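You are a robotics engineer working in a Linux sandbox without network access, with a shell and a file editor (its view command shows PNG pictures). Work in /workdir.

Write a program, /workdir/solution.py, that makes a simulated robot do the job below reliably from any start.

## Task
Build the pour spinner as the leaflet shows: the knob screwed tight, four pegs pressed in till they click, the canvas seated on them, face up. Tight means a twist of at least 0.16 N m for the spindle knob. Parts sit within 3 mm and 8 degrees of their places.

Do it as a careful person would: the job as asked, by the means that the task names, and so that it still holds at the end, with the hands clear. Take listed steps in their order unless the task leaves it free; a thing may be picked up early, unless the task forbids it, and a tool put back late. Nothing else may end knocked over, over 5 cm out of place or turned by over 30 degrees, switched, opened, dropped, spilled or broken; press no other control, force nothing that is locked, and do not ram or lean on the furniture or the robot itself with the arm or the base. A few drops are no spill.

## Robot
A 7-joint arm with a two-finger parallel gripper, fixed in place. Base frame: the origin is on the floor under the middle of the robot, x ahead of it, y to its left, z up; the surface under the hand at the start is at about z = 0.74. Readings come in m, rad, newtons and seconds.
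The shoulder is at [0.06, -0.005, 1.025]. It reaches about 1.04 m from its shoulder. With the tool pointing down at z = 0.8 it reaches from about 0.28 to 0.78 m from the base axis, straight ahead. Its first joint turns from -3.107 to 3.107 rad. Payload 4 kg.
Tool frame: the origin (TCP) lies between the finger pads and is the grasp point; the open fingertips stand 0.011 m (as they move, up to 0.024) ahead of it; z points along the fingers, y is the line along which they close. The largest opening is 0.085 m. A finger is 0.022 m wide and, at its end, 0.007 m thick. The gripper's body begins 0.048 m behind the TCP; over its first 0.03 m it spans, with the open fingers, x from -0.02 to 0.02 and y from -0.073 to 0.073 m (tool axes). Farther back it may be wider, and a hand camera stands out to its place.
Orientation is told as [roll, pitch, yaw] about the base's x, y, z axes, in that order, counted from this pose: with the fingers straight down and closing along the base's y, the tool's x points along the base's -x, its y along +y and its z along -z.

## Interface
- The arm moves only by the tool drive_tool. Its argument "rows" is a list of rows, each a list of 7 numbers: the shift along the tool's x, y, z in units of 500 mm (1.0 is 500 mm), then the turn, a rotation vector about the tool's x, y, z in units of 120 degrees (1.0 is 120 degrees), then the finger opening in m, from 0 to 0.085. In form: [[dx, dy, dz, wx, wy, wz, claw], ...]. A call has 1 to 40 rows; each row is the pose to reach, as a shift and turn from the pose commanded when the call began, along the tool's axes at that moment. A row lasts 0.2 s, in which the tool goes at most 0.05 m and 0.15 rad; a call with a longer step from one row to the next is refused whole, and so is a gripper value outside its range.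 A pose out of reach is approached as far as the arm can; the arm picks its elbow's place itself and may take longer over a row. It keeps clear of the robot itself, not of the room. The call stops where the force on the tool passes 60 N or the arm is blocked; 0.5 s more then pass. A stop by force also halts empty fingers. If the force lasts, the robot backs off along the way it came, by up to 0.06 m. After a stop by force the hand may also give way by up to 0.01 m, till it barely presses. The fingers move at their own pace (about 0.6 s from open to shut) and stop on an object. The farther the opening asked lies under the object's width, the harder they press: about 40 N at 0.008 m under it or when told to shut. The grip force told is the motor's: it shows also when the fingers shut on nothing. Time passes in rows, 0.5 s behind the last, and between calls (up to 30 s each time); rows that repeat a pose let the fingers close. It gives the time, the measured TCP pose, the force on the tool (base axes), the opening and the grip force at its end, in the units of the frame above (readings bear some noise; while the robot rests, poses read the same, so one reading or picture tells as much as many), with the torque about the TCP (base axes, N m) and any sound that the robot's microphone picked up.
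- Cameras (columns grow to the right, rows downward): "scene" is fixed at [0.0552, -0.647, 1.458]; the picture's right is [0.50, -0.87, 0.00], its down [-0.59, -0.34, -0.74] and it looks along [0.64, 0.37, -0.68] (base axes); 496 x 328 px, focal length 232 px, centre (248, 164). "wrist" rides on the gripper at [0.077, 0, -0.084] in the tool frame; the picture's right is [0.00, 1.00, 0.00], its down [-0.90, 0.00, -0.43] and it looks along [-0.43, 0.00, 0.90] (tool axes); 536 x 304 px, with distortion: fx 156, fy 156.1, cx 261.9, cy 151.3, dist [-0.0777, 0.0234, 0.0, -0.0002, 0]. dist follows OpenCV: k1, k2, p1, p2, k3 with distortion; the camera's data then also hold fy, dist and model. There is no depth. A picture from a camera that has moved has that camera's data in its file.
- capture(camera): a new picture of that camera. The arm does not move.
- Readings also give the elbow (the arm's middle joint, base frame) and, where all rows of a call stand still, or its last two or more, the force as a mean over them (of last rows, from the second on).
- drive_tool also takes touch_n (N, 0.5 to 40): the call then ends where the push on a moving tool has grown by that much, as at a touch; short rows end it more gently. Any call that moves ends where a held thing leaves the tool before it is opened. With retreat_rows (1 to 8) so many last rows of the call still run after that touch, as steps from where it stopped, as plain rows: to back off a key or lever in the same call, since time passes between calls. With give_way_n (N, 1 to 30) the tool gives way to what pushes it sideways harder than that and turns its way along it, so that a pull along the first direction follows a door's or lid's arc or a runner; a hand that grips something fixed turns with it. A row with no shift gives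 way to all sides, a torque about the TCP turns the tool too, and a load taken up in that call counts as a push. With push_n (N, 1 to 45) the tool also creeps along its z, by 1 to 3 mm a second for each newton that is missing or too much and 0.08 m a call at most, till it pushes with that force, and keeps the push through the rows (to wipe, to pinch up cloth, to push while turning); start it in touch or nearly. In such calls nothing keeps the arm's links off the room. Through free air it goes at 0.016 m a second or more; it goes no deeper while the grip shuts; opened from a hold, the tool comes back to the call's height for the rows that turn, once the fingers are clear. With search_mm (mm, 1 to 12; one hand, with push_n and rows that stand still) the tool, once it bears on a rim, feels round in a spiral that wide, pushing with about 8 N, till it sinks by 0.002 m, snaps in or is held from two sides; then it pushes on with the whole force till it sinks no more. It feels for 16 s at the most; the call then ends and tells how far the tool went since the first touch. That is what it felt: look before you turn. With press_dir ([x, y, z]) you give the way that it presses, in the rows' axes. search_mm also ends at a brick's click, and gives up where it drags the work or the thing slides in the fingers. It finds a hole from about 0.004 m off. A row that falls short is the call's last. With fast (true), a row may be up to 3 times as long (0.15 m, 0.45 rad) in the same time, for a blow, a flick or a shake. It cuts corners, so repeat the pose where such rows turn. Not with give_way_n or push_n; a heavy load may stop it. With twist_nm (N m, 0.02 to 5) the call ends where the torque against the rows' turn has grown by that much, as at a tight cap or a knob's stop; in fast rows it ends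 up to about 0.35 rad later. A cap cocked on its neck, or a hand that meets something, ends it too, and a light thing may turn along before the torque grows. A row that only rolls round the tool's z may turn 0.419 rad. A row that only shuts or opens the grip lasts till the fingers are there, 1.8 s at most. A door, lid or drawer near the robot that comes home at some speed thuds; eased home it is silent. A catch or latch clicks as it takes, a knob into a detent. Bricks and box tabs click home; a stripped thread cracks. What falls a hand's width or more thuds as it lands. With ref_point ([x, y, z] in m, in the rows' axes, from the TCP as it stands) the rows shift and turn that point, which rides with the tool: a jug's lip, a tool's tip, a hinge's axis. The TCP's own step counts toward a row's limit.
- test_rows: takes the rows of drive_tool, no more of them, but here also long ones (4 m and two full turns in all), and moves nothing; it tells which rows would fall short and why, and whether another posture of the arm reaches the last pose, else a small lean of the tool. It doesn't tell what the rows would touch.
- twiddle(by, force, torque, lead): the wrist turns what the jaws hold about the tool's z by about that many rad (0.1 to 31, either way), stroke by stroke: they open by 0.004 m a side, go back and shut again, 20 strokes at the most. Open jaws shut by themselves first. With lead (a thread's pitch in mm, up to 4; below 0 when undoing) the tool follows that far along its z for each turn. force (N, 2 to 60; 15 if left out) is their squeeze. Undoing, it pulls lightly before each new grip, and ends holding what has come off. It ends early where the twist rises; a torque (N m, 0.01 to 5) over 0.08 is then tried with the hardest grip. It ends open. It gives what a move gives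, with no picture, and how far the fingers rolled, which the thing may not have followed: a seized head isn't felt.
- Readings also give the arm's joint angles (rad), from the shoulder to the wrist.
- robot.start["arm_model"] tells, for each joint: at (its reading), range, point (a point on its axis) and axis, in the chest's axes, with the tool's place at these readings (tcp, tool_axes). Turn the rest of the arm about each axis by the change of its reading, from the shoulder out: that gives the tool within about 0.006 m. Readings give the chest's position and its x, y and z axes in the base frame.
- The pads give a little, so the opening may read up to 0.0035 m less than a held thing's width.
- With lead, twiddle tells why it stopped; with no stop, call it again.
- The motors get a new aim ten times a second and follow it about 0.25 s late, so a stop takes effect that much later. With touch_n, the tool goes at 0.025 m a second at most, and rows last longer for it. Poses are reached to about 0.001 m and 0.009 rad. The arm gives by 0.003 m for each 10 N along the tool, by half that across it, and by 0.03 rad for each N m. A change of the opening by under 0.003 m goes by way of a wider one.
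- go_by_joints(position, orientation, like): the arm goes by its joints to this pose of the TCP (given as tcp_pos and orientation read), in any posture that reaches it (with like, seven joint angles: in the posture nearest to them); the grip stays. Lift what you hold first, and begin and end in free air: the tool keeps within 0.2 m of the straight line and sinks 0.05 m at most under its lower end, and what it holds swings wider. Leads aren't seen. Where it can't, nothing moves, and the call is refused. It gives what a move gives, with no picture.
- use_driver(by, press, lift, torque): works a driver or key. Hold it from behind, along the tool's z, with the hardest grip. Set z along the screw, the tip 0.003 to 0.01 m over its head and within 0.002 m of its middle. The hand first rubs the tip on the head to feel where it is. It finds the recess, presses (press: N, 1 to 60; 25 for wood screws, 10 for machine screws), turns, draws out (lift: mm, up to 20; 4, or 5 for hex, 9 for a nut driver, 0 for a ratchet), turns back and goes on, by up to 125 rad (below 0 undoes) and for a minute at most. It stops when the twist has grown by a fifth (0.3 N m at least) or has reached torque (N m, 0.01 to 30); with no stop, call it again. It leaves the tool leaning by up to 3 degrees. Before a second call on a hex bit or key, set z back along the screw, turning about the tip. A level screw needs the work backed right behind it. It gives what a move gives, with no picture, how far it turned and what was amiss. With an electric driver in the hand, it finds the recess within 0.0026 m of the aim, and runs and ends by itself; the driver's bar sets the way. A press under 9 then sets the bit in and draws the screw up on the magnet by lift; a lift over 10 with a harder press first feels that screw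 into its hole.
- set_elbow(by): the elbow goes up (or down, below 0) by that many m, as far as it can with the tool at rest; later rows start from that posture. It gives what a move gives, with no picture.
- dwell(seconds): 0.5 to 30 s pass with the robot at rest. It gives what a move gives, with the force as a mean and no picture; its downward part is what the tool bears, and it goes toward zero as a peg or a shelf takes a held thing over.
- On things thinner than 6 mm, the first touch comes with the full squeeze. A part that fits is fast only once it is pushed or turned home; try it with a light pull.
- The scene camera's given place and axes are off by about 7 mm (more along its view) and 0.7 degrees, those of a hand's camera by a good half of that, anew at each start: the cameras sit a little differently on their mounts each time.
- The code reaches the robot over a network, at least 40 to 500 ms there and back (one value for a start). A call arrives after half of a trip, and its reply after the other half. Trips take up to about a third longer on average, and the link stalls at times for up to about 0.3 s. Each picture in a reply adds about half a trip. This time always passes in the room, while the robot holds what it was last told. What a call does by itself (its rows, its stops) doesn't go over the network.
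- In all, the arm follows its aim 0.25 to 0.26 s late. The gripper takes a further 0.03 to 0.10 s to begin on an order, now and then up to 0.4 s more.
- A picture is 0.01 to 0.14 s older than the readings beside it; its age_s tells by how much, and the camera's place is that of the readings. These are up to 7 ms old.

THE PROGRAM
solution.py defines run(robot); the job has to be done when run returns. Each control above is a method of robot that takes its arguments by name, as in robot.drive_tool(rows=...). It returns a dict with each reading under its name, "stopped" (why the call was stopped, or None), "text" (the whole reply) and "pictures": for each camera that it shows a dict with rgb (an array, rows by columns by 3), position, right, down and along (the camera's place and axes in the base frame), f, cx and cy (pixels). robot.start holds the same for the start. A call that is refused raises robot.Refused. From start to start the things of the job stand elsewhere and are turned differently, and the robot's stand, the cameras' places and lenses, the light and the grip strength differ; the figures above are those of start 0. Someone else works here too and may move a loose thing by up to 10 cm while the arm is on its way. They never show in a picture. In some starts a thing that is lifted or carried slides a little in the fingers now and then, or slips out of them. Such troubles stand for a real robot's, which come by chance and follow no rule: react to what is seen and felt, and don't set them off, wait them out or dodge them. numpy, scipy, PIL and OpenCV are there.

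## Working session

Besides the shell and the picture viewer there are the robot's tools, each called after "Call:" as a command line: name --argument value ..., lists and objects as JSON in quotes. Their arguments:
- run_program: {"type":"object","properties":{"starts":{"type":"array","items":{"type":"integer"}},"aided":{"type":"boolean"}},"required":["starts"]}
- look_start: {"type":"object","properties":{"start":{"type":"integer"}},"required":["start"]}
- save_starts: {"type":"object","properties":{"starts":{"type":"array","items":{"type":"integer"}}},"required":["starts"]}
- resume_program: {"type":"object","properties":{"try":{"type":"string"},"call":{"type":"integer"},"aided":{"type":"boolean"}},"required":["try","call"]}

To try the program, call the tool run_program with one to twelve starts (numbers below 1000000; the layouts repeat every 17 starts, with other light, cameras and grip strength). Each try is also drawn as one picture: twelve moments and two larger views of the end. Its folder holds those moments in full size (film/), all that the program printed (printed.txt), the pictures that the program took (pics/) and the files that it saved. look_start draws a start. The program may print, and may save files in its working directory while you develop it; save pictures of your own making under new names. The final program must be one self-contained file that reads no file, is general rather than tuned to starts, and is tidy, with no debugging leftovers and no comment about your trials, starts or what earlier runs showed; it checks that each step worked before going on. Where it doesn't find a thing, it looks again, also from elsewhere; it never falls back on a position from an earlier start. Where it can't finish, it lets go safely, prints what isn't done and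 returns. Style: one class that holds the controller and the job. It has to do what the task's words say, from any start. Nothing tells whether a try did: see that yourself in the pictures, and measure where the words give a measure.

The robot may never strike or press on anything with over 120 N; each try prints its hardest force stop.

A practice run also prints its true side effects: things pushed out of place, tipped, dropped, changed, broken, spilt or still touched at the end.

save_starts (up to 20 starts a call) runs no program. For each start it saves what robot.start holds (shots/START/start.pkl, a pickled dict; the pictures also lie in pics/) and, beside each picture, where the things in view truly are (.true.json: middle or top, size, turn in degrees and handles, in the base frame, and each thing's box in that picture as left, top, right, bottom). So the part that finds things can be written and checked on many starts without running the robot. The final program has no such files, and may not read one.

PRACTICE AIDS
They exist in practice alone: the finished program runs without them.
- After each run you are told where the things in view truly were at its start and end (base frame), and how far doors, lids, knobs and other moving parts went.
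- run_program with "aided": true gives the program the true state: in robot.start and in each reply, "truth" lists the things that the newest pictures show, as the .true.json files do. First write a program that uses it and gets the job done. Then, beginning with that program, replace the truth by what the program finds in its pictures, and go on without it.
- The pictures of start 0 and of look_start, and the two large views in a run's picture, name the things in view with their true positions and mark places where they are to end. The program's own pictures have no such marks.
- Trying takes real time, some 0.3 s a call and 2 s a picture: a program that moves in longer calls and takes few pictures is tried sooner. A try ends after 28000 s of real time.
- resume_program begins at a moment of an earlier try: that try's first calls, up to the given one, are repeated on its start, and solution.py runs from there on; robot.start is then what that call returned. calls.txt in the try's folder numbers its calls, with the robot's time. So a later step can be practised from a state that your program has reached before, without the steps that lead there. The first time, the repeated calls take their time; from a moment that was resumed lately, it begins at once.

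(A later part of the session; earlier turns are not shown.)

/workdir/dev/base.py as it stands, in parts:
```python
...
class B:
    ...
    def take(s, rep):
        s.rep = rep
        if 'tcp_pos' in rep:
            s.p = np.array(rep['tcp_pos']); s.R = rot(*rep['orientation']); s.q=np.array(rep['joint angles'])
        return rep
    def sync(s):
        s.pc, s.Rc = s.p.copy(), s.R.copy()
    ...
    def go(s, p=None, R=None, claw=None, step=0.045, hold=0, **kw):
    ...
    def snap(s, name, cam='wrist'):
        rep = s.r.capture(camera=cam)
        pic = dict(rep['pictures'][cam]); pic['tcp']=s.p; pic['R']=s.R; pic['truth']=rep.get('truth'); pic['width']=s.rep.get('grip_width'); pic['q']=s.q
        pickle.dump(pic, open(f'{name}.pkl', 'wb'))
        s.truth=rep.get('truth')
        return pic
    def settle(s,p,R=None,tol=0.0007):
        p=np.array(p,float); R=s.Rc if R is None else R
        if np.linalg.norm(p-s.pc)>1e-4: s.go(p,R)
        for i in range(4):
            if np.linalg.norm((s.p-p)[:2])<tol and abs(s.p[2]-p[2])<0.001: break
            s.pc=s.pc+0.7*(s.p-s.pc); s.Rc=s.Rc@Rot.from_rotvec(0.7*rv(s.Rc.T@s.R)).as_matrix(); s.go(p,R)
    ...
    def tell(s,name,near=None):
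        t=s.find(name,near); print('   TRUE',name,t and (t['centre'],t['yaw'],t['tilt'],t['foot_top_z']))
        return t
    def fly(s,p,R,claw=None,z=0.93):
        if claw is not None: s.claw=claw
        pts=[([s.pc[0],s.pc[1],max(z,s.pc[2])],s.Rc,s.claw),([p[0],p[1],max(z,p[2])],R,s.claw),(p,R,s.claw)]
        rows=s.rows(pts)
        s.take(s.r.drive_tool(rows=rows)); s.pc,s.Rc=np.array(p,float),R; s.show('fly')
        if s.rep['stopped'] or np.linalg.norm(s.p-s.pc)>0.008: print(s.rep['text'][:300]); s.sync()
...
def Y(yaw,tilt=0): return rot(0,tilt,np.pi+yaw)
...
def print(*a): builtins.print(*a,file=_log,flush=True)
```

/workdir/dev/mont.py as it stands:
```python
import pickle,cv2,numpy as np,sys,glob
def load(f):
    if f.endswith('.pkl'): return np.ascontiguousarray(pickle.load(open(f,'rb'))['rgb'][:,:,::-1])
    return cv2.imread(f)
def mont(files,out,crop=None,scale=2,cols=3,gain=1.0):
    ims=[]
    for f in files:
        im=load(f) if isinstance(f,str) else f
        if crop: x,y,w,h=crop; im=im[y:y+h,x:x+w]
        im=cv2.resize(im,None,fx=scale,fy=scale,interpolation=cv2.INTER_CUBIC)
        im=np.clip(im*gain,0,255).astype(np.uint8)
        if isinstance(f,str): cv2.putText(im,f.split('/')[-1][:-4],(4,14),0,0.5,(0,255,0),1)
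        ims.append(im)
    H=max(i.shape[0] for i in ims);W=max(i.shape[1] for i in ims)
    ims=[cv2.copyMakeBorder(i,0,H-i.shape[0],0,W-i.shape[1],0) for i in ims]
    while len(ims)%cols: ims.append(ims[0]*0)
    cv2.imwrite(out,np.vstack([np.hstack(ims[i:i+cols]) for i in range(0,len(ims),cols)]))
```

```bash
cd /workdir; dev/L 230 | sed -e 's/M \[[^]]*\] w.*  t [0-9.]*//'
```

```text
fly cmd [ 0.6935 -0.32    0.889 ] err mm [-0.5 -0.6  0.6] F [-0.6, 0.9, 0.1]  
go cmd [ 0.6935 -0.32    0.888 ] err mm [-0.5 -0.5 -0.2] F [0.6, -0.1, 0.4]  
go cmd [ 0.6935 -0.32    0.888 ] err mm [-0.4 -0.7  0.3] F [0.5, 0.6, -0.1]  
go cmd [ 0.6935 -0.32    0.888 ] err mm [ 0.3 -0.1 -1.1] F [0.0, 0.7, 0.6]  
go cmd [ 0.6935 -0.32    0.888 ] err mm [-0.6  0.2  0.5] F [0.2, -0.4, -1.0]  
go cmd [ 0.6935 -0.32    0.873 ] err mm [-0.1  0.4  0. ] F [-0.2, -0.3, 0.1]  
go cmd [ 0.6935 -0.32    0.8705] err mm [-0.5  0.1 -0.7] F [0.3, -0.6, -0.7]  
      [0.14, -0.42, -0.26] []
go cmd [ 0.6935 -0.32    0.868 ] err mm [-1.2  0.4 -1.2] F [-0.3, 0.9, 0.5]  
      [0.15, 0.24, -0.2] []
go cmd [ 0.6935 -0.32    0.8655] err mm [-1.  -0.2 -0.7] F [0.6, 0.3, 0.2]  
      [0.01, 0.2, 0.04] []
   TRUE peg ([0.687, -0.311, 0.76], -61.0, 83, [0.744, 0.777])
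   TRUE blue ([0.621, -0.32, 0.802], -92.0, 0, [0.795, 0.809])
go cmd [ 0.6935 -0.32    0.863 ] err mm [-0.9 -0.5 -1.1] F [0.5, 1.1, 1.4]  
      [-0.12, 0.0, 0.03] []
go cmd [ 0.6935 -0.32    0.8605] err mm [-0.1 -0.1 -0.5] F [0.1, 1.0, -1.0]  
      [0.11, 0.17, -0.04] []
go cmd [ 0.6935 -0.32    0.858 ] err mm [-0.1 -0.1 -1.2] F [0.4, -0.5, 0.0]  
      [-0.02, 0.27, -0.06] []
   TRUE peg ([0.687, -0.311, 0.76], -61.0, 83, [0.744, 0.777])
   TRUE blue ([0.621, -0.32, 0.802], -92.0, 0, [0.795, 0.809])
go cmd [ 0.6935 -0.32    0.8555] err mm [ 0.2  0.  -1.7] F [-0.3, 0.5, 0.0]  
      [0.2, 0.4, 0.23] []
go cmd [ 0.6935 -0.32    0.853 ] err mm [-0.1  0.  -1.1] F [-0.4, 0.3, 0.6]  
      [0.02, -0.09, 0.01] []
go cmd [ 0.6935 -0.32    0.8505] err mm [-0.2  0.  -0.5] F [-0.6, -0.3, -0.6]  
      [0.32, -0.04, 0.2] []
   TRUE peg ([0.687, -0.311, 0.76], -61.0, 83, [0.744, 0.777])
   TRUE blue ([0.621, -0.32, 0.802], -92.0, 0, [0.795, 0.809])
go cmd [ 0.6935 -0.32    0.848 ] err mm [-0.1  0.  -1.2] F [-0.3, 0.0, -0.6]  
      [-0.15, 0.01, -0.4] []
go cmd [ 0.6935 -0.32    0.8455] err mm [-0.2  0.  -0.3] F [0.0, -0.7, 0.2]  
      [0.2, 0.26, -0.06] []
go cmd [ 0.6935 -0.32    0.843 ] err mm [-0.2 -0.3 -1.3] F [0.3, -0.2, 0.1]  
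      [-0.37, -0.18, -0.27] []
   TRUE peg ([0.687, -0.311, 0.76], -61.0, 83, [0.744, 0.777])
   TRUE blue ([0.621, -0.32, 0.802], -92.0, 0, [0.795, 0.809])
   TRUE peg ([0.687, -0.311, 0.76], -61.0, 83, [0.744, 0.777])
   TRUE blue ([0.621, -0.32, 0.802], -92.0, 0, [0.795, 0.809])
go cmd [ 0.6935 -0.32    0.893 ] err mm [ 0.1 -0.2 -0.3] F [0.5, 0.1, 0.4]  
   TRUE peg ([0.687, -0.311, 0.76], -61.0, 83, [0.744, 0.777])
   TRUE blue ([0.621, -0.32, 0.802], -92.0, 0, [0.795, 0.809])
fly cmd [ 0.621  -0.3925  0.889 ] err mm [-1.5 -0.3 -1.1] F [-0.2, -0.4, -0.8]  
go cmd [ 0.621  -0.3925  0.888 ] err mm [-1.3  0.  -1.6] F [-0.6, 0.7, 0.2]  
go cmd [ 0.621  -0.3925  0.888 ] err mm [ 0.1 -0.1 -0.3] F [0.9, -0.4, -0.1]  
go cmd [ 0.621  -0.3925  0.873 ] err mm [-0.1  0.1  1.3] F [0.1, 0.8, -0.6]  
go cmd [ 0.621  -0.3925  0.8705] err mm [ 0.3 -0.8  0.5] F [1.0, 0.2, -0.4]  
      [-0.09, 0.02, -0.16] []
go cmd [ 0.621  -0.3925  0.868 ] err mm [ 0.3 -0.7  1.5] F [0.6, -0.8, 0.4]  
      [0.12, -0.06, -0.4] []
go cmd [ 0.621  -0.3925  0.8655] err mm [ 0.4 -0.9  1.9] F [0.1, -0.6, -0.5]  
      [-0.2, -0.28, 0.25] []
   TRUE peg ([0.687, -0.311, 0.76], -61.0, 83, [0.744, 0.777])
   TRUE blue ([0.621, -0.32, 0.802], -92.0, 0, [0.795, 0.809])
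go cmd [ 0.621  -0.3925  0.863 ] err mm [ 0.6 -1.2  0.9] F [-0.5, -0.6, -0.5]  
      [-0.2, -0.2, -0.18] []
go cmd [ 0.621  -0.3925  0.8605] err mm [ 0.5 -1.   1.4] F [0.4, -0.2, -0.4]  
      [0.1, 0.08, 0.26] []
go cmd [ 0.621  -0.3925  0.858 ] err mm [ 0.3 -1.4  0.8] F [-0.6, 0.1, -0.7]  
      [0.62, -0.17, -0.25] []
   TRUE peg ([0.687, -0.311, 0.76], -61.0, 83, [0.744, 0.777])
   TRUE blue ([0.621, -0.32, 0.802], -92.0, 0, [0.795, 0.809])
go cmd [ 0.621  -0.3925  0.8555] err mm [ 0.2 -1.2  0.9] F [-0.4, 0.7, -0.2]  
      [-0.2, 0.11, 0.31] []
go cmd [ 0.621  -0.3925  0.853 ] err mm [ 0.1 -0.9  1.2] F [-0.2, 0.0, -0.8]  
      [0.1, -0.18, -0.17] []
go cmd [ 0.621  -0.3925  0.8505] err mm [-0.1 -1.2  0.8] F [0.1, 1.0, -0.2]  
      [0.3, -0.17, 0.18] []
   TRUE peg ([0.687, -0.311, 0.76], -61.0, 83, [0.744, 0.777])
   TRUE blue ([0.621, -0.32, 0.802], -92.0, 0, [0.795, 0.809])
go cmd [ 0.621  -0.3925  0.848 ] err mm [-0.4 -0.2  1.4] F [0.4, 0.4, -0.4]  
      [0.13, 0.22, 0.05] []
go cmd [ 0.621  -0.3925  0.8455] err mm [-0.4 -0.4  0.5] F [-0.1, 0.7, 0.0]  
      [0.19, 0.07, 0.08] []
go cmd [ 0.621  -0.3925  0.843 ] err mm [-0.2 -0.6  0.8] F [0.5, 0.2, 0.4]  
      [0.07, -0.21, -0.05] []
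   TRUE peg ([0.687, -0.311, 0.76], -61.0, 83, [0.744, 0.777])
   TRUE blue ([0.621, -0.32, 0.802], -92.0, 0, [0.795, 0.809])
   TRUE peg ([0.687, -0.311, 0.76], -61.0, 83, [0.744, 0.777])
   TRUE blue ([0.621, -0.32, 0.802], -92.0, 0, [0.795, 0.809])
go cmd [ 0.621  -0.3925  0.893 ] err mm [ 1.3 -0.3  1.5] F [-0.1, -0.5, -0.2]  
   TRUE peg ([0.687, -0.311, 0.76], -61.0, 83, [0.744, 0.777])
   TRUE blue ([0.621, -0.32, 0.802], -92.0, 0, [0.795, 0.809])
```

```bash
cd /workdir; ls runs/010_start0/film; head -3 runs/010_start0/calls.txt; tail -2 runs/009_start0/calls.txt; python3 -c "
import sys;sys.path.insert(0,'dev')
from mont import *
d='runs/010_start0/'
mont([d+n+'.pkl' for n in 'x p2 done'.split()]+sorted(glob.glob(d+'film/*'))[:3],'v/a.png',None,1,3,1.3)
print([ (t['centre'],t['tilt']) for t in pickle.load(open(d+'x.pkl','rb'))['truth'] if 'peg' in t['name']])
"
```

```text
00_319s.png
01_337s.png
02_337s.png
03_355s.png
04_355s.png
05_375s.png
06_375s.png
07_395s.png
08_395s.png
09_417s.png
10_417s.png
11_430s.png
1 3.2 s drive_tool
2 7.1 s drive_tool
3 9.7 s drive_tool
167 380.4 s drive_tool
168 380.6 s capture
[([0.486, -0.575, 0.767], 0), ([0.371, -0.54, 0.75], 83), ([0.388, -0.355, 0.767], 0), ([0.687, -0.311, 0.76], 83), ([0.475, -0.498, 0.748], 0)]
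```

View /workdir/v/a.png

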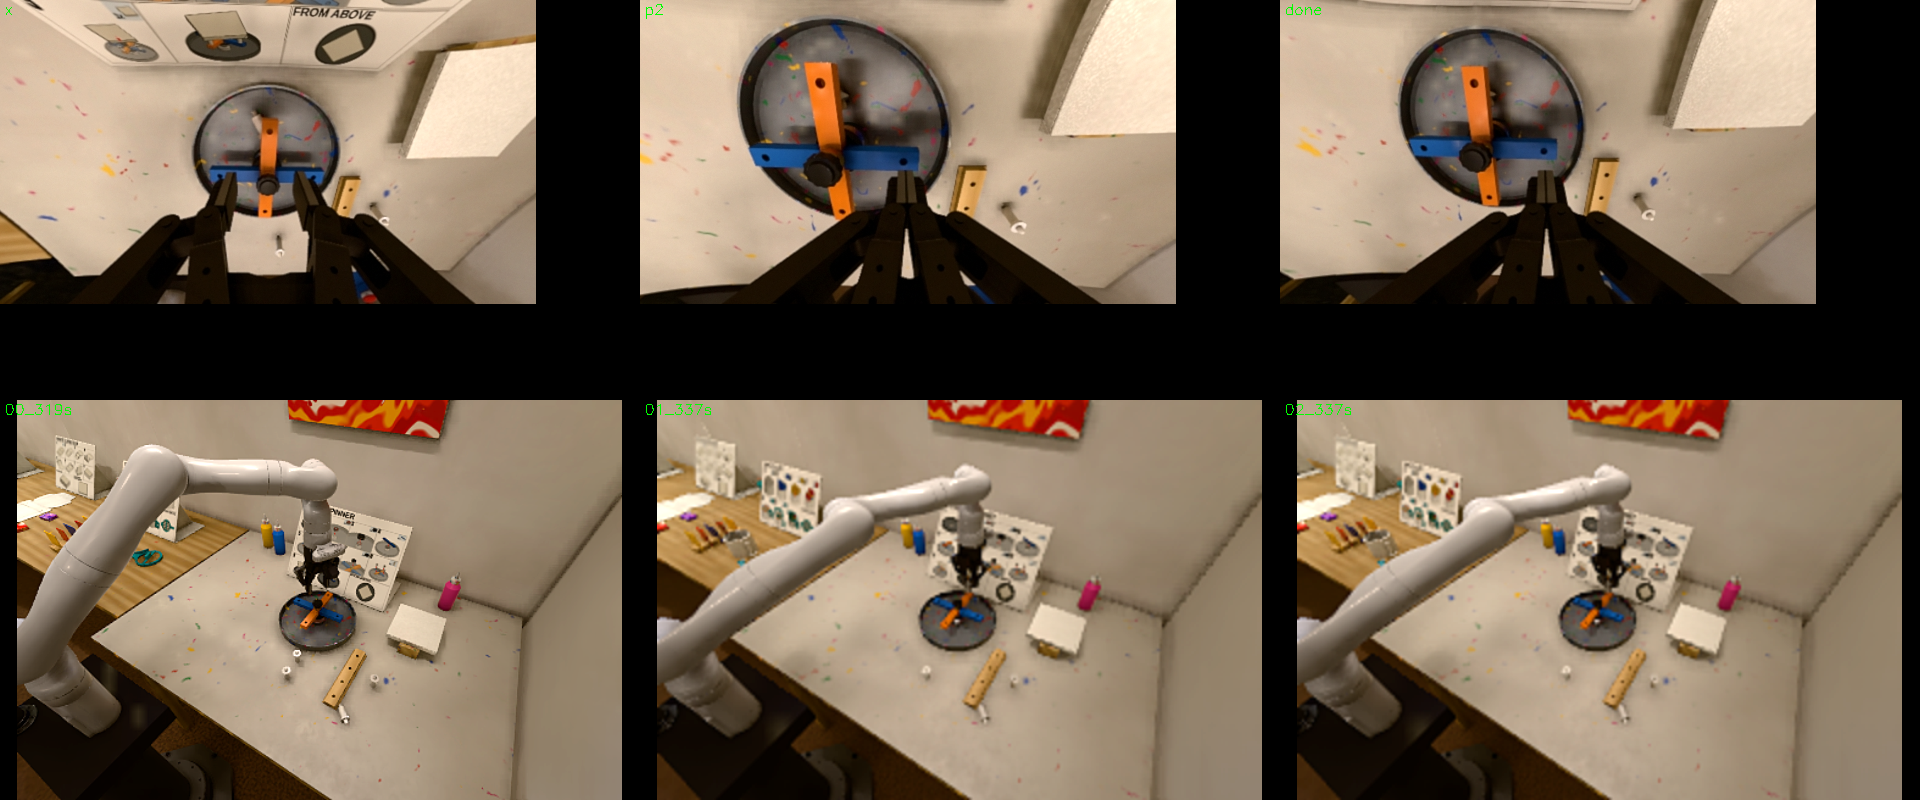

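```bash
cd /workdir; cat dev/base.py > solution.py; cat >> solution.py <<'EOF'
def run(robot):
    b = B(robot); b.take(robot.dwell(seconds=0.5)); b.sync(); b.claw=0.05
    S=np.array([0.621,-0.3200,0])
    b.go([0.55,-0.32,0.92],Y(-1.0)); b.go([0.5,-0.32,0.92],Y(0))
    def press(name,near):
        for i in range(12):
            rep=b.go(b.pc-[0,0,0.003],hold=2); print('  P  z',b.p[2].round(4),rep['mean force'] if 'mean force' in rep else '', [l for l in rep['text'].split('\n') if 'sound' in l or 'click' in l])
            if i%3==2: b.snap(f'{name}p{i}'); b.tell('peg',near); b.tell('blue')
            if rep['ft_force'][2]>32 or 'click' in rep['text']: break
        b.snap(name+'q');b.tell('peg',near); b.tell('blue')
    def seat(name,p,R,near,inhand):
        b.fly(p+[0,0,0.01],R,z=0.92); b.settle(p+[0,0,0.003]); b.snap(name+'_over'); b.tell('peg',near)
        b.go(p-[0,0,0.014],touch_n=4); z=b.pc[2]
        if inhand: press(name,near); b.go([*b.pc[:2],z-0.003],step=0.01)
        b.go(claw=0.045,hold=1); b.go(b.pc-R[:,2]*0.06); b.snap(name+'_done'); b.tell('peg',near); b.tell('blue')
        if not inhand:
            b.fly([*near[:2],0.89],Y(0),claw=0,z=0.92); b.snap('w'); t=b.tell('peg',near); b.settle([*t['centre'][:2],0.888]); b.go(b.pc-[0,0,0.015],touch_n=3); press(name,near)
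            b.go(b.pc+[0,0,0.05],step=0.01); b.snap('done'); b.tell('peg',near); b.tell('blue')
    c=np.array([0.451,-0.349,0]); R=Y(0)
    b.fly(c+[0,0,0.83],R,claw=0.05); b.snap('A_pre'); c=np.array(b.tell('peg',c)['centre'])*[1,1,0]+[0,0.0005,0]
    g=c+[0,0,0.774+0.0245]; b.settle(g); b.go(claw=0,hold=1); b.go(g+[0,0,0.06]); b.snap('A_in'); b.tell('peg',c)
    h=S+[0.0725,0,0]; seat('A',h+[0,0,0.809+g[2]-0.74],R,h,True)
    c=np.array([0.388,-0.355,0]); R=Y(0)
    b.fly(c+[0,0,0.83],R,claw=0.05); b.snap('B_pre'); c=np.array(b.tell('peg',c)['centre'])*[1,1,0]+[0,0.0005,0]
    g=c+[0,0,0.774+0.0245]; b.settle(g); b.go(claw=0,hold=1); b.go(g+[0,0,0.06]); b.snap('B_in'); b.tell('peg',c)
    a=np.radians(b.tell('blue')['yaw'])
    h=S+[0.0725*np.cos(a),0.0725*np.sin(a),0]; seat('B',h+[0,0,0.809+g[2]-0.74],R,h,False)
EOF
```

```text
(no output)
```

Call:
resume_program --try "runs/008_start0" --call 119 --aided true

```text
start 0: the program ran to its end; ended at 412 s after 80 calls; force stops 0; side effects: none; picture: runs/011_start0/film.png
truly, at the start (base frame, m): ball bearing middle [0.501, 0.108, 0.745], turned -154.0 degrees; hub disc middle [0.684, -0.111, 0.747], turned -69.0 degrees; brass collar middle [0.331, -0.234, 0.745], turned 91.0 degrees; blue spinner arm middle [0.771, 0.033, 0.747], turned -102.0 degrees; orange spinner arm middle [0.519, -0.042, 0.747], turned 103.0 degrees; square canvas middle [0.719, -0.624, 0.788], turned -89.0 degrees; canvas peg middle [0.486, -0.575, 0.767], turned -162.0 degrees; canvas peg middle [0.371, -0.54, 0.75], turned 111.0 degrees; canvas peg middle [0.388, -0.355, 0.767], turned 135.0 degrees; canvas peg middle [0.451, -0.349, 0.767], turned -141.0 degrees; spindle knob middle [0.654, 0.019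, 0.749], turned 99.0 degrees; spinner base middle [0.621, -0.32, 0.785], turned -90.0 degrees
truly, at the end (base frame, m): hub disc middle [0.621, -0.32, 0.788], turned -70.0 degrees; brass collar middle [0.621, -0.32, 0.814], turned 93.0 degrees; blue spinner arm middle [0.621, -0.32, 0.802], turned -89.0 degrees; orange spinner arm middle [0.621, -0.32, 0.802], turned -178.0 degrees; square canvas middle [0.719, -0.624, 0.788], turned -89.0 degrees; canvas peg middle [0.486, -0.575, 0.767], turned -162.0 degrees; canvas peg middle [0.371, -0.54, 0.75], turned 111.0 degrees; canvas peg middle [0.622, -0.391, 0.828], turned 134.0 degrees; canvas peg middle [0.694, -0.317, 0.827], turned -136.0 degrees; spindle knob middle [0.621, -0.32, 0.828], turned 105.0 degrees; spinner base middle [0.621, -0.32, 0.785], turned -90.0 degrees; peg rack middle [0.475, -0.498, 0.748], turned -91.0 degrees; pour spinner leaflet middle [0.874, -0.291, 0.873], turned -91.0 degrees; canvas rest middle [0.719, -0.624, 0.76], turned -89.0 degrees; pink squeeze bottle middle [0.916, -0.68, 0.819], turned -90.0 degrees
```

```bash
cd /workdir; dev/L 230 | grep -v -e '^go' -e '^fly'
```

```text
   TRUE peg ([0.451, -0.349, 0.767], -141.0, 0, [0.74, 0.795])
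   TRUE peg ([0.449, -0.348, 0.827], -142.0, 1, [0.799, 0.854])
   TRUE peg ([0.692, -0.32, 0.839], -141.0, 0, [0.812, 0.867])
    touch at [ 0.6933 -0.3199  0.8647]
  P  z 0.8641 [0.03, -0.05, 3.91] []
  P  z 0.8608 [0.19, -0.05, 5.04] []
  P  z 0.8598 [-0.71, -0.17, 5.93] []
   TRUE peg ([0.693, -0.321, 0.829], -141.0, 2, [0.801, 0.856])
   TRUE blue ([0.621, -0.32, 0.802], -91.0, 4, [0.795, 0.81])
  P  z 0.8589 [-0.72, -0.39, 7.27] []
   TEXT ['tcp_pos: [0.6929, -0.3203, 0.8577]', 'orientation: [0.002, 0.002, -3.136]', 'mean force: [-1.13, 0.03, 9.84]', "joints allow a turn about the tool's z of: [3.665, -2.618]"]
  P  z 0.8577 [-1.13, 0.03, 9.84] []
  P  z 0.8544 [-0.61, -0.26, 9.34] []
   TRUE peg ([0.693, -0.321, 0.823], -141.0, 2, [0.795, 0.851])
   TRUE blue ([0.621, -0.32, 0.802], -91.0, 4, [0.795, 0.81])
  P  z 0.8539 [-0.8, 0.03, 11.97] []
  P  z 0.8538 [-0.43, -0.06, 14.99] []
  P  z 0.853 [-0.58, 1.2, 17.16] []
   TRUE peg ([0.694, -0.321, 0.822], -141.0, 1, [0.794, 0.85])
   TRUE blue ([0.621, -0.32, 0.802], -91.0, 4, [0.795, 0.81])
   TEXT ['tcp_pos: [0.6958, -0.3209, 0.8524]', 'orientation: [0.005, 0.014, -3.135]', 'mean force: [-0.18, 0.63, 20.02]', "joints allow a turn about the tool's z of: [3.665, -2.618]"]
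  P  z 0.8524 [-0.18, 0.63, 20.02] []
  P  z 0.8518 [0.97, 1.23, 22.45] []
  P  z 0.8513 [0.82, 0.78, 25.11] []
   TRUE peg ([0.695, -0.322, 0.82], -140.0, 6, [0.791, 0.849])
   TRUE blue ([0.621, -0.32, 0.802], -92.0, 5, [0.794, 0.811])
   TRUE peg ([0.695, -0.322, 0.82], -140.0, 6, [0.791, 0.849])
   TRUE blue ([0.621, -0.32, 0.802], -92.0, 5, [0.794, 0.811])
   TEXT ['tcp_pos: [0.6973, -0.3218, 0.8525]', 'orientation: [0.005, 0.014, -3.135]', "joints allow a turn about the tool's z of: [3.665, -2.618]"]
   TEXT ['tcp_pos: [0.6941, -0.3207, 0.904]', 'orientation: [0.0, 0.002, -3.133]', "joints allow a turn about the tool's z of: [3.316, -2.443]"]
   TRUE peg ([0.693, -0.322, 0.827], -139.0, 1, [0.8, 0.855])
   TRUE blue ([0.621, -0.32, 0.802], -92.0, 0, [0.795, 0.809])
time_s: 366.3
tcp_pos: [0.6931, -0.3199, 0.9123]
orientation: [0.0, 0.004, -3.133]
ft_force: [-0.5, -0.7, 0.7]
moment: [-0.01, -0.01, 0.02]
grip_width: 0.0496
gripper_force: 0.1
out of reach, approached
   TRUE peg ([0.388, -0.355, 0.767], 135.0, 0, [0.74, 0.795])
   TRUE peg ([0.388, -0.353, 0.828], 135.0, 0, [0.801, 0.856])
   TRUE blue ([0.621, -0.32, 0.802], -92.0, 0, [0.795, 0.809])
   TRUE peg ([0.619, -0.393, 0.837], 135.0, 1, [0.81, 0.865])
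    touch at [ 0.6188 -0.3925  0.8631]
   TRUE peg ([0.62, -0.391, 0.833], 135.0, 3, [0.805, 0.861])
   TRUE blue ([0.621, -0.32, 0.802], -91.0, 0, [0.795, 0.809])
   TRUE peg ([0.62, -0.391, 0.833], 135.0, 3, [0.805, 0.861])
    touch at [ 0.6198 -0.3917  0.881 ]
  P  z 0.8805 [-0.37, 0.0, 3.91] []
  P  z 0.8795 [0.1, 0.59, 5.86] []
  P  z 0.8785 [-0.23, 0.75, 8.63] []
   TRUE peg ([0.621, -0.391, 0.827], 135.0, 4, [0.799, 0.856])
   TRUE blue ([0.621, -0.321, 0.802], -90.0, 4, [0.789, 0.816])
   TEXT ['tcp_pos: [0.6218, -0.3918, 0.8774]', 'orientation: [0.011, 0.01, 3.14]', 'mean force: [-0.23, 0.19, 10.34]', "joints allow a turn about the tool's z of: [3.84, -2.618]"]
  P  z 0.8774 [-0.23, 0.19, 10.34] []
  P  z 0.8745 [-0.49, -0.05, 10.17] []
  P  z 0.8737 [-0.66, -0.72, 12.32] []
   TRUE peg ([0.622, -0.392, 0.823], 135.0, 1, [0.795, 0.85])
   TRUE blue ([0.621, -0.32, 0.802], -90.0, 4, [0.789, 0.816])
  P  z 0.8732 [-0.97, -1.07, 15.69] []
  P  z 0.8728 [-0.01, -1.7, 17.84] []
   TEXT ['tcp_pos: [0.6229, -0.3954, 0.8727]', 'orientation: [0.019, 0.021, 3.139]', 'mean force: [-0.47, -1.48, 21.0]', "joints allow a turn about the tool's z of: [3.84, -2.618]"]
  P  z 0.8727 [-0.47, -1.48, 21.0] []
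   TRUE peg ([0.622, -0.393, 0.821], 135.0, 2, [0.793, 0.849])
   TRUE blue ([0.621, -0.32, 0.802], -89.0, 5, [0.787, 0.818])
  P  z 0.8722 [-0.13, -2.03, 22.86] []
  P  z 0.8717 [-0.66, -2.53, 26.07] []
  P  z 0.8714 [-0.63, -2.87, 28.32] []
   TRUE peg ([0.623, -0.394, 0.82], 135.0, 3, [0.792, 0.849])
   TRUE blue ([0.621, -0.32, 0.802], -88.0, 6, [0.786, 0.819])
   TRUE peg ([0.623, -0.394, 0.82], 135.0, 3, [0.792, 0.849])
   TRUE blue ([0.621, -0.32, 0.802], -88.0, 6, [0.786, 0.819])
   TEXT ['tcp_pos: [0.6216, -0.392, 0.8958]', 'orientation: [0.007, 0.003, 3.14]', "joints allow a turn about the tool's z of: [3.84, -2.618]"]
   TRUE peg ([0.622, -0.391, 0.828], 134.0, 4, [0.799, 0.856])
   TRUE blue ([0.621, -0.32, 0.802], -89.0, 0, [0.795, 0.809])
```

```bash
cd /workdir; grep -h '{' runs/011_start0/log.txt | cut -c1-400 | head; grep -i -e click -e hear -e sound -e micro -r runs/011_start0/*.txt runs/00[5789]*/*.txt| head; python3 -c "
import sys;sys.path.insert(0,'dev')
from mont import *
d='runs/011_start0/'
mont([d+n+'.pkl' for n in 'A_over Ap2 Ap5 A_done B_done Bp2 Bp5 done'.split()],'v/a.png',(200,80,134,130),3,4,1.3)
"
```

```text
go cmd [ 0.6929 -0.3203  0.8547] err mm [ 0.4 -0.3 -0.3] F [-0.4, -0.7, 10.0] M [0.03, 0.1, -0.01] w 0.0238 39.7  t 350.1 {'heard': 'snap'}
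fly cmd [ 0.388 -0.355  0.83 ] err mm [305.1  35.1  82.3] F [-0.5, -0.7, 0.7] M [-0.01, -0.01, 0.02] w 0.0496 0.1  t 366.3 {'out of reach, approached as far as the arm can': 'row 1 (row 1: joint 4 at its end (1 is at the shoulder); short by 0.018 m and 0.0 rad)'}
go cmd [ 0.6218 -0.3918  0.8744] err mm [-0.3 -0.8  0.1] F [-0.6, -0.2, 10.1] M [0.05, 0.06, 0.02] w 0.0001 29.9  t 399.2 {'heard': 'snap'}
runs/011_start0/log.txt:go cmd [ 0.6929 -0.3203  0.8547] err mm [ 0.4 -0.3 -0.3] F [-0.4, -0.7, 10.0] M [0.03, 0.1, -0.01] w 0.0238 39.7  t 350.1 {'heard': 'snap'}
runs/011_start0/log.txt:go cmd [ 0.6218 -0.3918  0.8744] err mm [-0.3 -0.8  0.1] F [-0.6, -0.2, 10.1] M [0.05, 0.06, 0.02] w 0.0001 29.9  t 399.2 {'heard': 'snap'}
```

View /workdir/v/a.png

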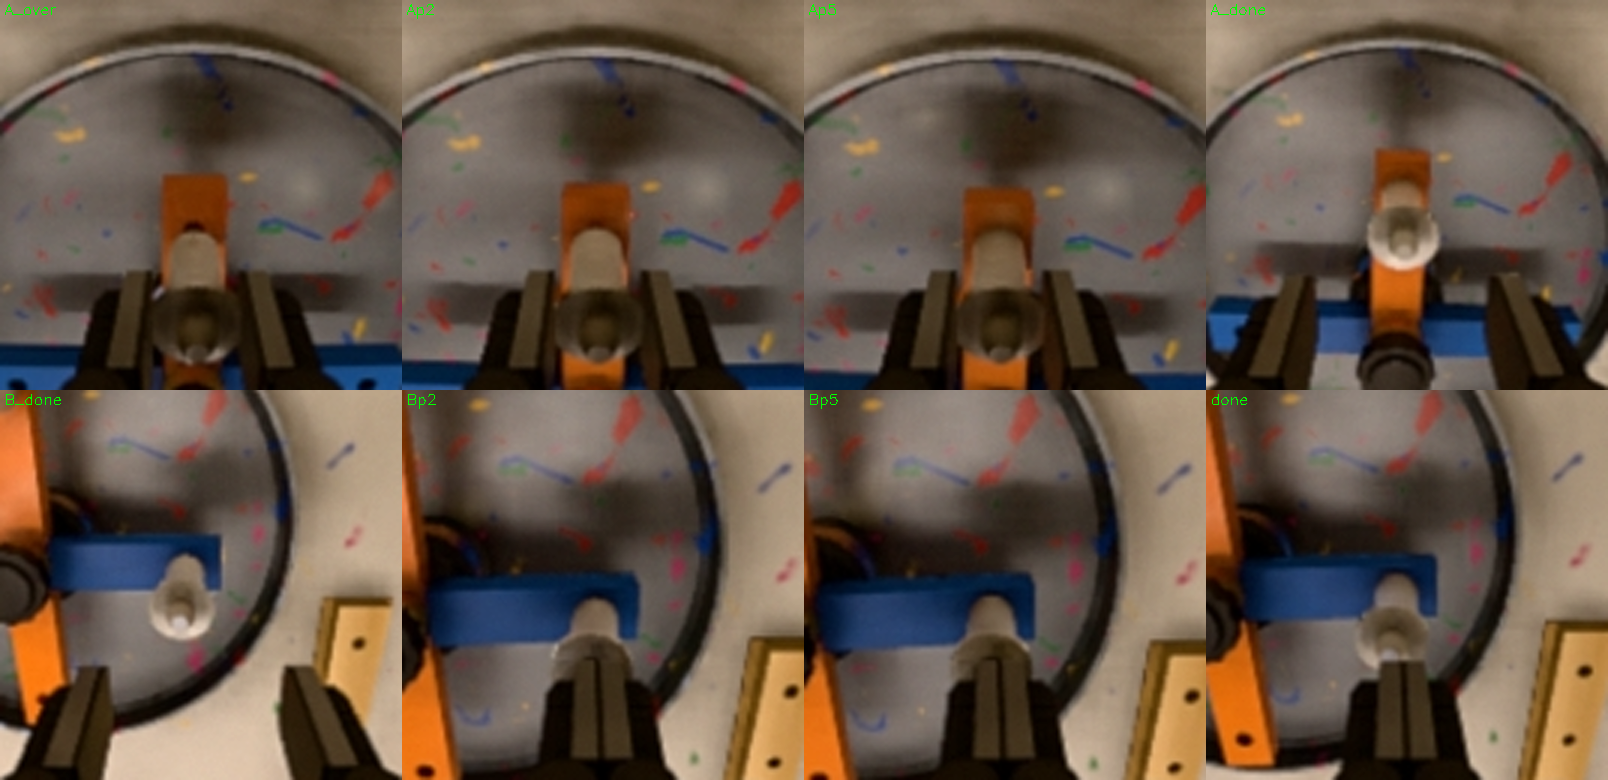

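```bash
cd /workdir; cat dev/base.py > solution.py; cat >> solution.py <<'EOF'
def side(psi,al):
    z=np.array([np.cos(psi)*np.cos(al),np.sin(psi)*np.cos(al),-np.sin(al)]); x=np.array([np.sin(psi),-np.cos(psi),0])
    return np.array([x,np.cross(z,x),z]).T
def run(robot):
    b = B(robot); b.truth=robot.start['truth']
    t=b.tell('square'); c=np.array(t['centre']); u=np.radians(t['yaw']+90)
    b.go([0.5,-0.2,0.95], Y(-1.6 if b.q[6]<0 else 1.6),claw=0.04); b.go([0.5,-0.3,0.95], Y(0))
    psi=u-np.pi/4; d=np.array([np.cos(psi),np.sin(psi),0]); corner=c-d*0.106; al=np.radians(21)
    R=side(psi,al); tipc=corner+d*0.017+[0,0,-0.001]; g=tipc-R[:,2]*0.024
    b.go(g-d*0.04+[0,0,0.12],R); b.go(g-d*0.04,touch_n=4); b.snap('pre'); b.snap('pres','scene'); b.tell('square')
    b.settle(g); b.snap('at'); b.tell('square')
    for w in [0.03,0.024,0.02]:
        b.go(claw=w); b.snap('c'); b.tell('square')
    b.go(claw=0,hold=2); b.snap('closed'); b.tell('square'); b.tell('rest'); b.snap('closeds','scene')
    for dz in [0.015,0.03,0.05,0.08]:
        b.go(g+[0,0,dz],step=0.008); b.snap('l'); b.tell('square'); b.tell('rest')
    b.snap('lifts','scene')
    R=side(psi,0); b.go(g+[0,0,0.12],R); b.snap('level'); t=b.tell('square'); print('in tool',b.R.T@(np.array(t['centre'])-b.p),'expected z',0.024+0.089, 'yaw',np.degrees(psi)+45-90)
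    b.snap('levels','scene')
    sc=robot.start['pictures']['scene']['position']
    R=Rot.from_rotvec(d*1.9).as_matrix()@side(psi,0); b.go([0.4,-0.45,1.12],R); b.snap('under','scene'); b.snap('underw')
EOF
```

```text
(no output)
```

Call:
run_program --starts '[7]' --aided true

```text
start 7: the program ran to its end; ended at 35 s after 33 calls; force stops 0; side effects: spin canvas is still touched; picture: runs/012_start7/film.png
truly, at the start (base frame, m): ball bearing middle [0.891, 0.057, 0.745], turned -1.0 degrees; hub disc middle [0.443, 0.219, 0.747], turned -23.0 degrees; brass collar middle [0.539, 0.002, 0.745], turned 11.0 degrees; blue spinner arm middle [0.344, 0.123, 0.747], turned -107.0 degrees; orange spinner arm middle [0.552, 0.092, 0.747], turned -27.0 degrees; square canvas middle [0.639, -0.495, 0.788], turned -74.0 degrees; canvas peg middle [0.42, -0.295, 0.767], turned 78.0 degrees; canvas peg middle [0.438, -0.196, 0.767], turned -10.0 degrees; canvas peg middle [0.428, -0.241, 0.767], turned 1.0 degrees; canvas peg middle [0.377, -0.249, 0.767], turned 109.0 degrees; spindle knob middle [0.63, 0.293, 0.749], turned 32.0 degrees; spinner base middle [0.621, -0.17, 0.785], turned -90.0 degrees; peg rack middle [0.606, -0.36, 0.748], turned -90.0 degrees; pour spinner leaflet middle [0.87, -0.276, 0.873], turned -91.0 degrees
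truly, at the end (base frame, m): ball bearing middle [0.891, 0.057, 0.745], turned -1.0 degrees; hub disc middle [0.443, 0.219, 0.747], turned -23.0 degrees; blue spinner arm middle [0.344, 0.123, 0.747], turned -107.0 degrees; orange spinner arm middle [0.552, 0.092, 0.747], turned -27.0 degrees; square canvas middle [0.497, -0.521, 1.115], turned -21.0 degrees; canvas peg middle [0.377, -0.249, 0.767], turned 109.0 degrees; spindle knob middle [0.63, 0.293, 0.749], turned 32.0 degrees; canvas rest middle [0.639, -0.495, 0.76], turned -74.0 degrees; peg rack middle [0.606, -0.36, 0.748], turned -90.0 degrees
```

```bash
cd /workdir; dev/L 200 ; python3 -c "
import sys;sys.path.insert(0,'dev')
from mont import *
d=sorted(glob.glob('runs/*'))[-1]+'/'
mont([d+n+'.pkl' for n in 'pre at closed level closeds lifts levels under underw'.split()],'v/a.png',None,1,3,1.8)
"
```

```text
   TRUE square ([0.639, -0.495, 0.788], -74.0, 0, [0.78, 0.796])
go cmd [ 0.5  -0.2   0.95] err mm [-1.3  0.8 -1.4] F [-0.1, 0.9, 0.8] M [-0.01, 0.03, -0.04] w 0.0404 0.2  t 3.0 
go cmd [ 0.5  -0.3   0.95] err mm [-0.2 -0.6  0. ] F [-0.1, -0.8, 0.0] M [-0.02, 0.02, 0.03] w 0.0404 0.0  t 6.0 
go cmd [ 0.5066 -0.4216  0.9156] err mm [ 0.1 -1.   0.9] F [1.4, -0.2, 0.0] M [-0.02, -0.01, 0.01] w 0.0404 0.0  t 10.6 
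go cmd [ 0.5066 -0.4216  0.7956] err mm [ 1.6 -0.   0.2] F [0.0, 0.0, 0.8] M [-0.02, -0.03, -0.01] w 0.0404 0.1  t 16.1 
   TRUE square ([0.639, -0.495, 0.788], -74.0, 0, [0.78, 0.796])
go cmd [ 0.5416 -0.441   0.7956] err mm [ 0.6 -0.5 -0.3] F [0.0, 0.3, -1.0] M [0.01, 0.0, 0.02] w 0.0404 0.2  t 17.2 
go cmd [ 0.5416 -0.441   0.7956] err mm [0.1 0.1 0.5] F [0.2, 0.1, -0.2] M [0.02, -0.01, -0.02] w 0.0404 0.0  t 18.1 
   TRUE square ([0.639, -0.495, 0.788], -74.0, 0, [0.78, 0.796])
go cmd [ 0.5416 -0.441   0.7956] err mm [0.2 0.2 0.6] F [0.8, -0.1, 0.0] M [-0.02, -0.03, -0.01] w 0.0305 0.1  t 19.2 
   TRUE square ([0.639, -0.495, 0.788], -74.0, 0, [0.78, 0.796])
go cmd [ 0.5416 -0.441   0.7956] err mm [0.1 0.2 0.4] F [0.0, -0.5, 0.5] M [-0.04, -0.04, 0.01] w 0.0246 0.3  t 20.6 
   TRUE square ([0.639, -0.496, 0.788], -74.0, 0, [0.78, 0.796])
go cmd [ 0.5416 -0.441   0.7956] err mm [0.2 0.2 0.4] F [1.4, -0.3, -0.2] M [-0.01, 0.0, 0.02] w 0.0207 0.2  t 21.7 
   TRUE square ([0.64, -0.496, 0.789], -74.0, 1, [0.779, 0.798])
go cmd [ 0.5416 -0.441   0.7956] err mm [0.2 0.5 1.2] F [0.6, -0.8, 1.4] M [-0.14, -0.34, -0.08] w 0.0159 20.8  t 23.4 
   TRUE square ([0.639, -0.496, 0.791], -74.0, 1, [0.781, 0.801])
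   TRUE rest ([0.639, -0.495, 0.76], -74.0, 0, [0.74, 0.78])
go cmd [ 0.5416 -0.441   0.8106] err mm [-0.9  1.1 -0.1] F [-0.6, -0.8, 0.4] M [-0.18, -0.51, 0.11] w 0.0113 23.2  t 25.4 
   TRUE square ([0.643, -0.498, 0.796], -74.0, 4, [0.781, 0.812])
   TRUE rest ([0.639, -0.495, 0.76], -74.0, 0, [0.74, 0.78])
go cmd [ 0.5416 -0.441   0.8256] err mm [ 0.5  1.2 -0. ] F [1.0, -1.0, 0.0] M [0.07, 0.17, -0.05] w 0.0126 24.8  t 26.8 
   TRUE square ([0.645, -0.499, 0.801], -75.0, 9, [0.777, 0.826])
   TRUE rest ([0.639, -0.495, 0.76], -74.0, 0, [0.74, 0.78])
go cmd [ 0.5416 -0.441   0.8456] err mm [-1.6 -0.   0.4] F [-0.7, -0.3, -0.8] M [0.1, 0.06, -0.02] w 0.0126 24.5  t 28.2 
   TRUE square ([0.643, -0.499, 0.822], -75.0, 9, [0.797, 0.846])
   TRUE rest ([0.639, -0.495, 0.76], -74.0, 0, [0.74, 0.78])
go cmd [ 0.5416 -0.441   0.8756] err mm [-1.7  0.5  1.2] F [0.8, -0.7, -0.9] M [0.02, 0.04, 0.01] w 0.0126 24.3  t 29.8 
   TRUE square ([0.643, -0.499, 0.852], -75.0, 9, [0.828, 0.877])
   TRUE rest ([0.639, -0.495, 0.76], -74.0, 0, [0.74, 0.78])
go cmd [ 0.5416 -0.441   0.9156] err mm [-0.8  1.4  0.4] F [-0.6, 0.4, -0.7] M [0.07, 0.08, 0.04] w 0.0122 23.9  t 31.3 
   TRUE square ([0.645, -0.499, 0.932], -75.0, 10, [0.906, 0.959])
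in tool [ 0.0008 -0.0167  0.1198] expected z 0.11299999999999999 yaw -74.0
go cmd [ 0.4  -0.45  1.12] err mm [-0.3  1.3  1. ] F [0.1, -0.1, -1.0] M [0.03, 0.04, 0.03] w 0.0122 23.4  t 35.0 
```

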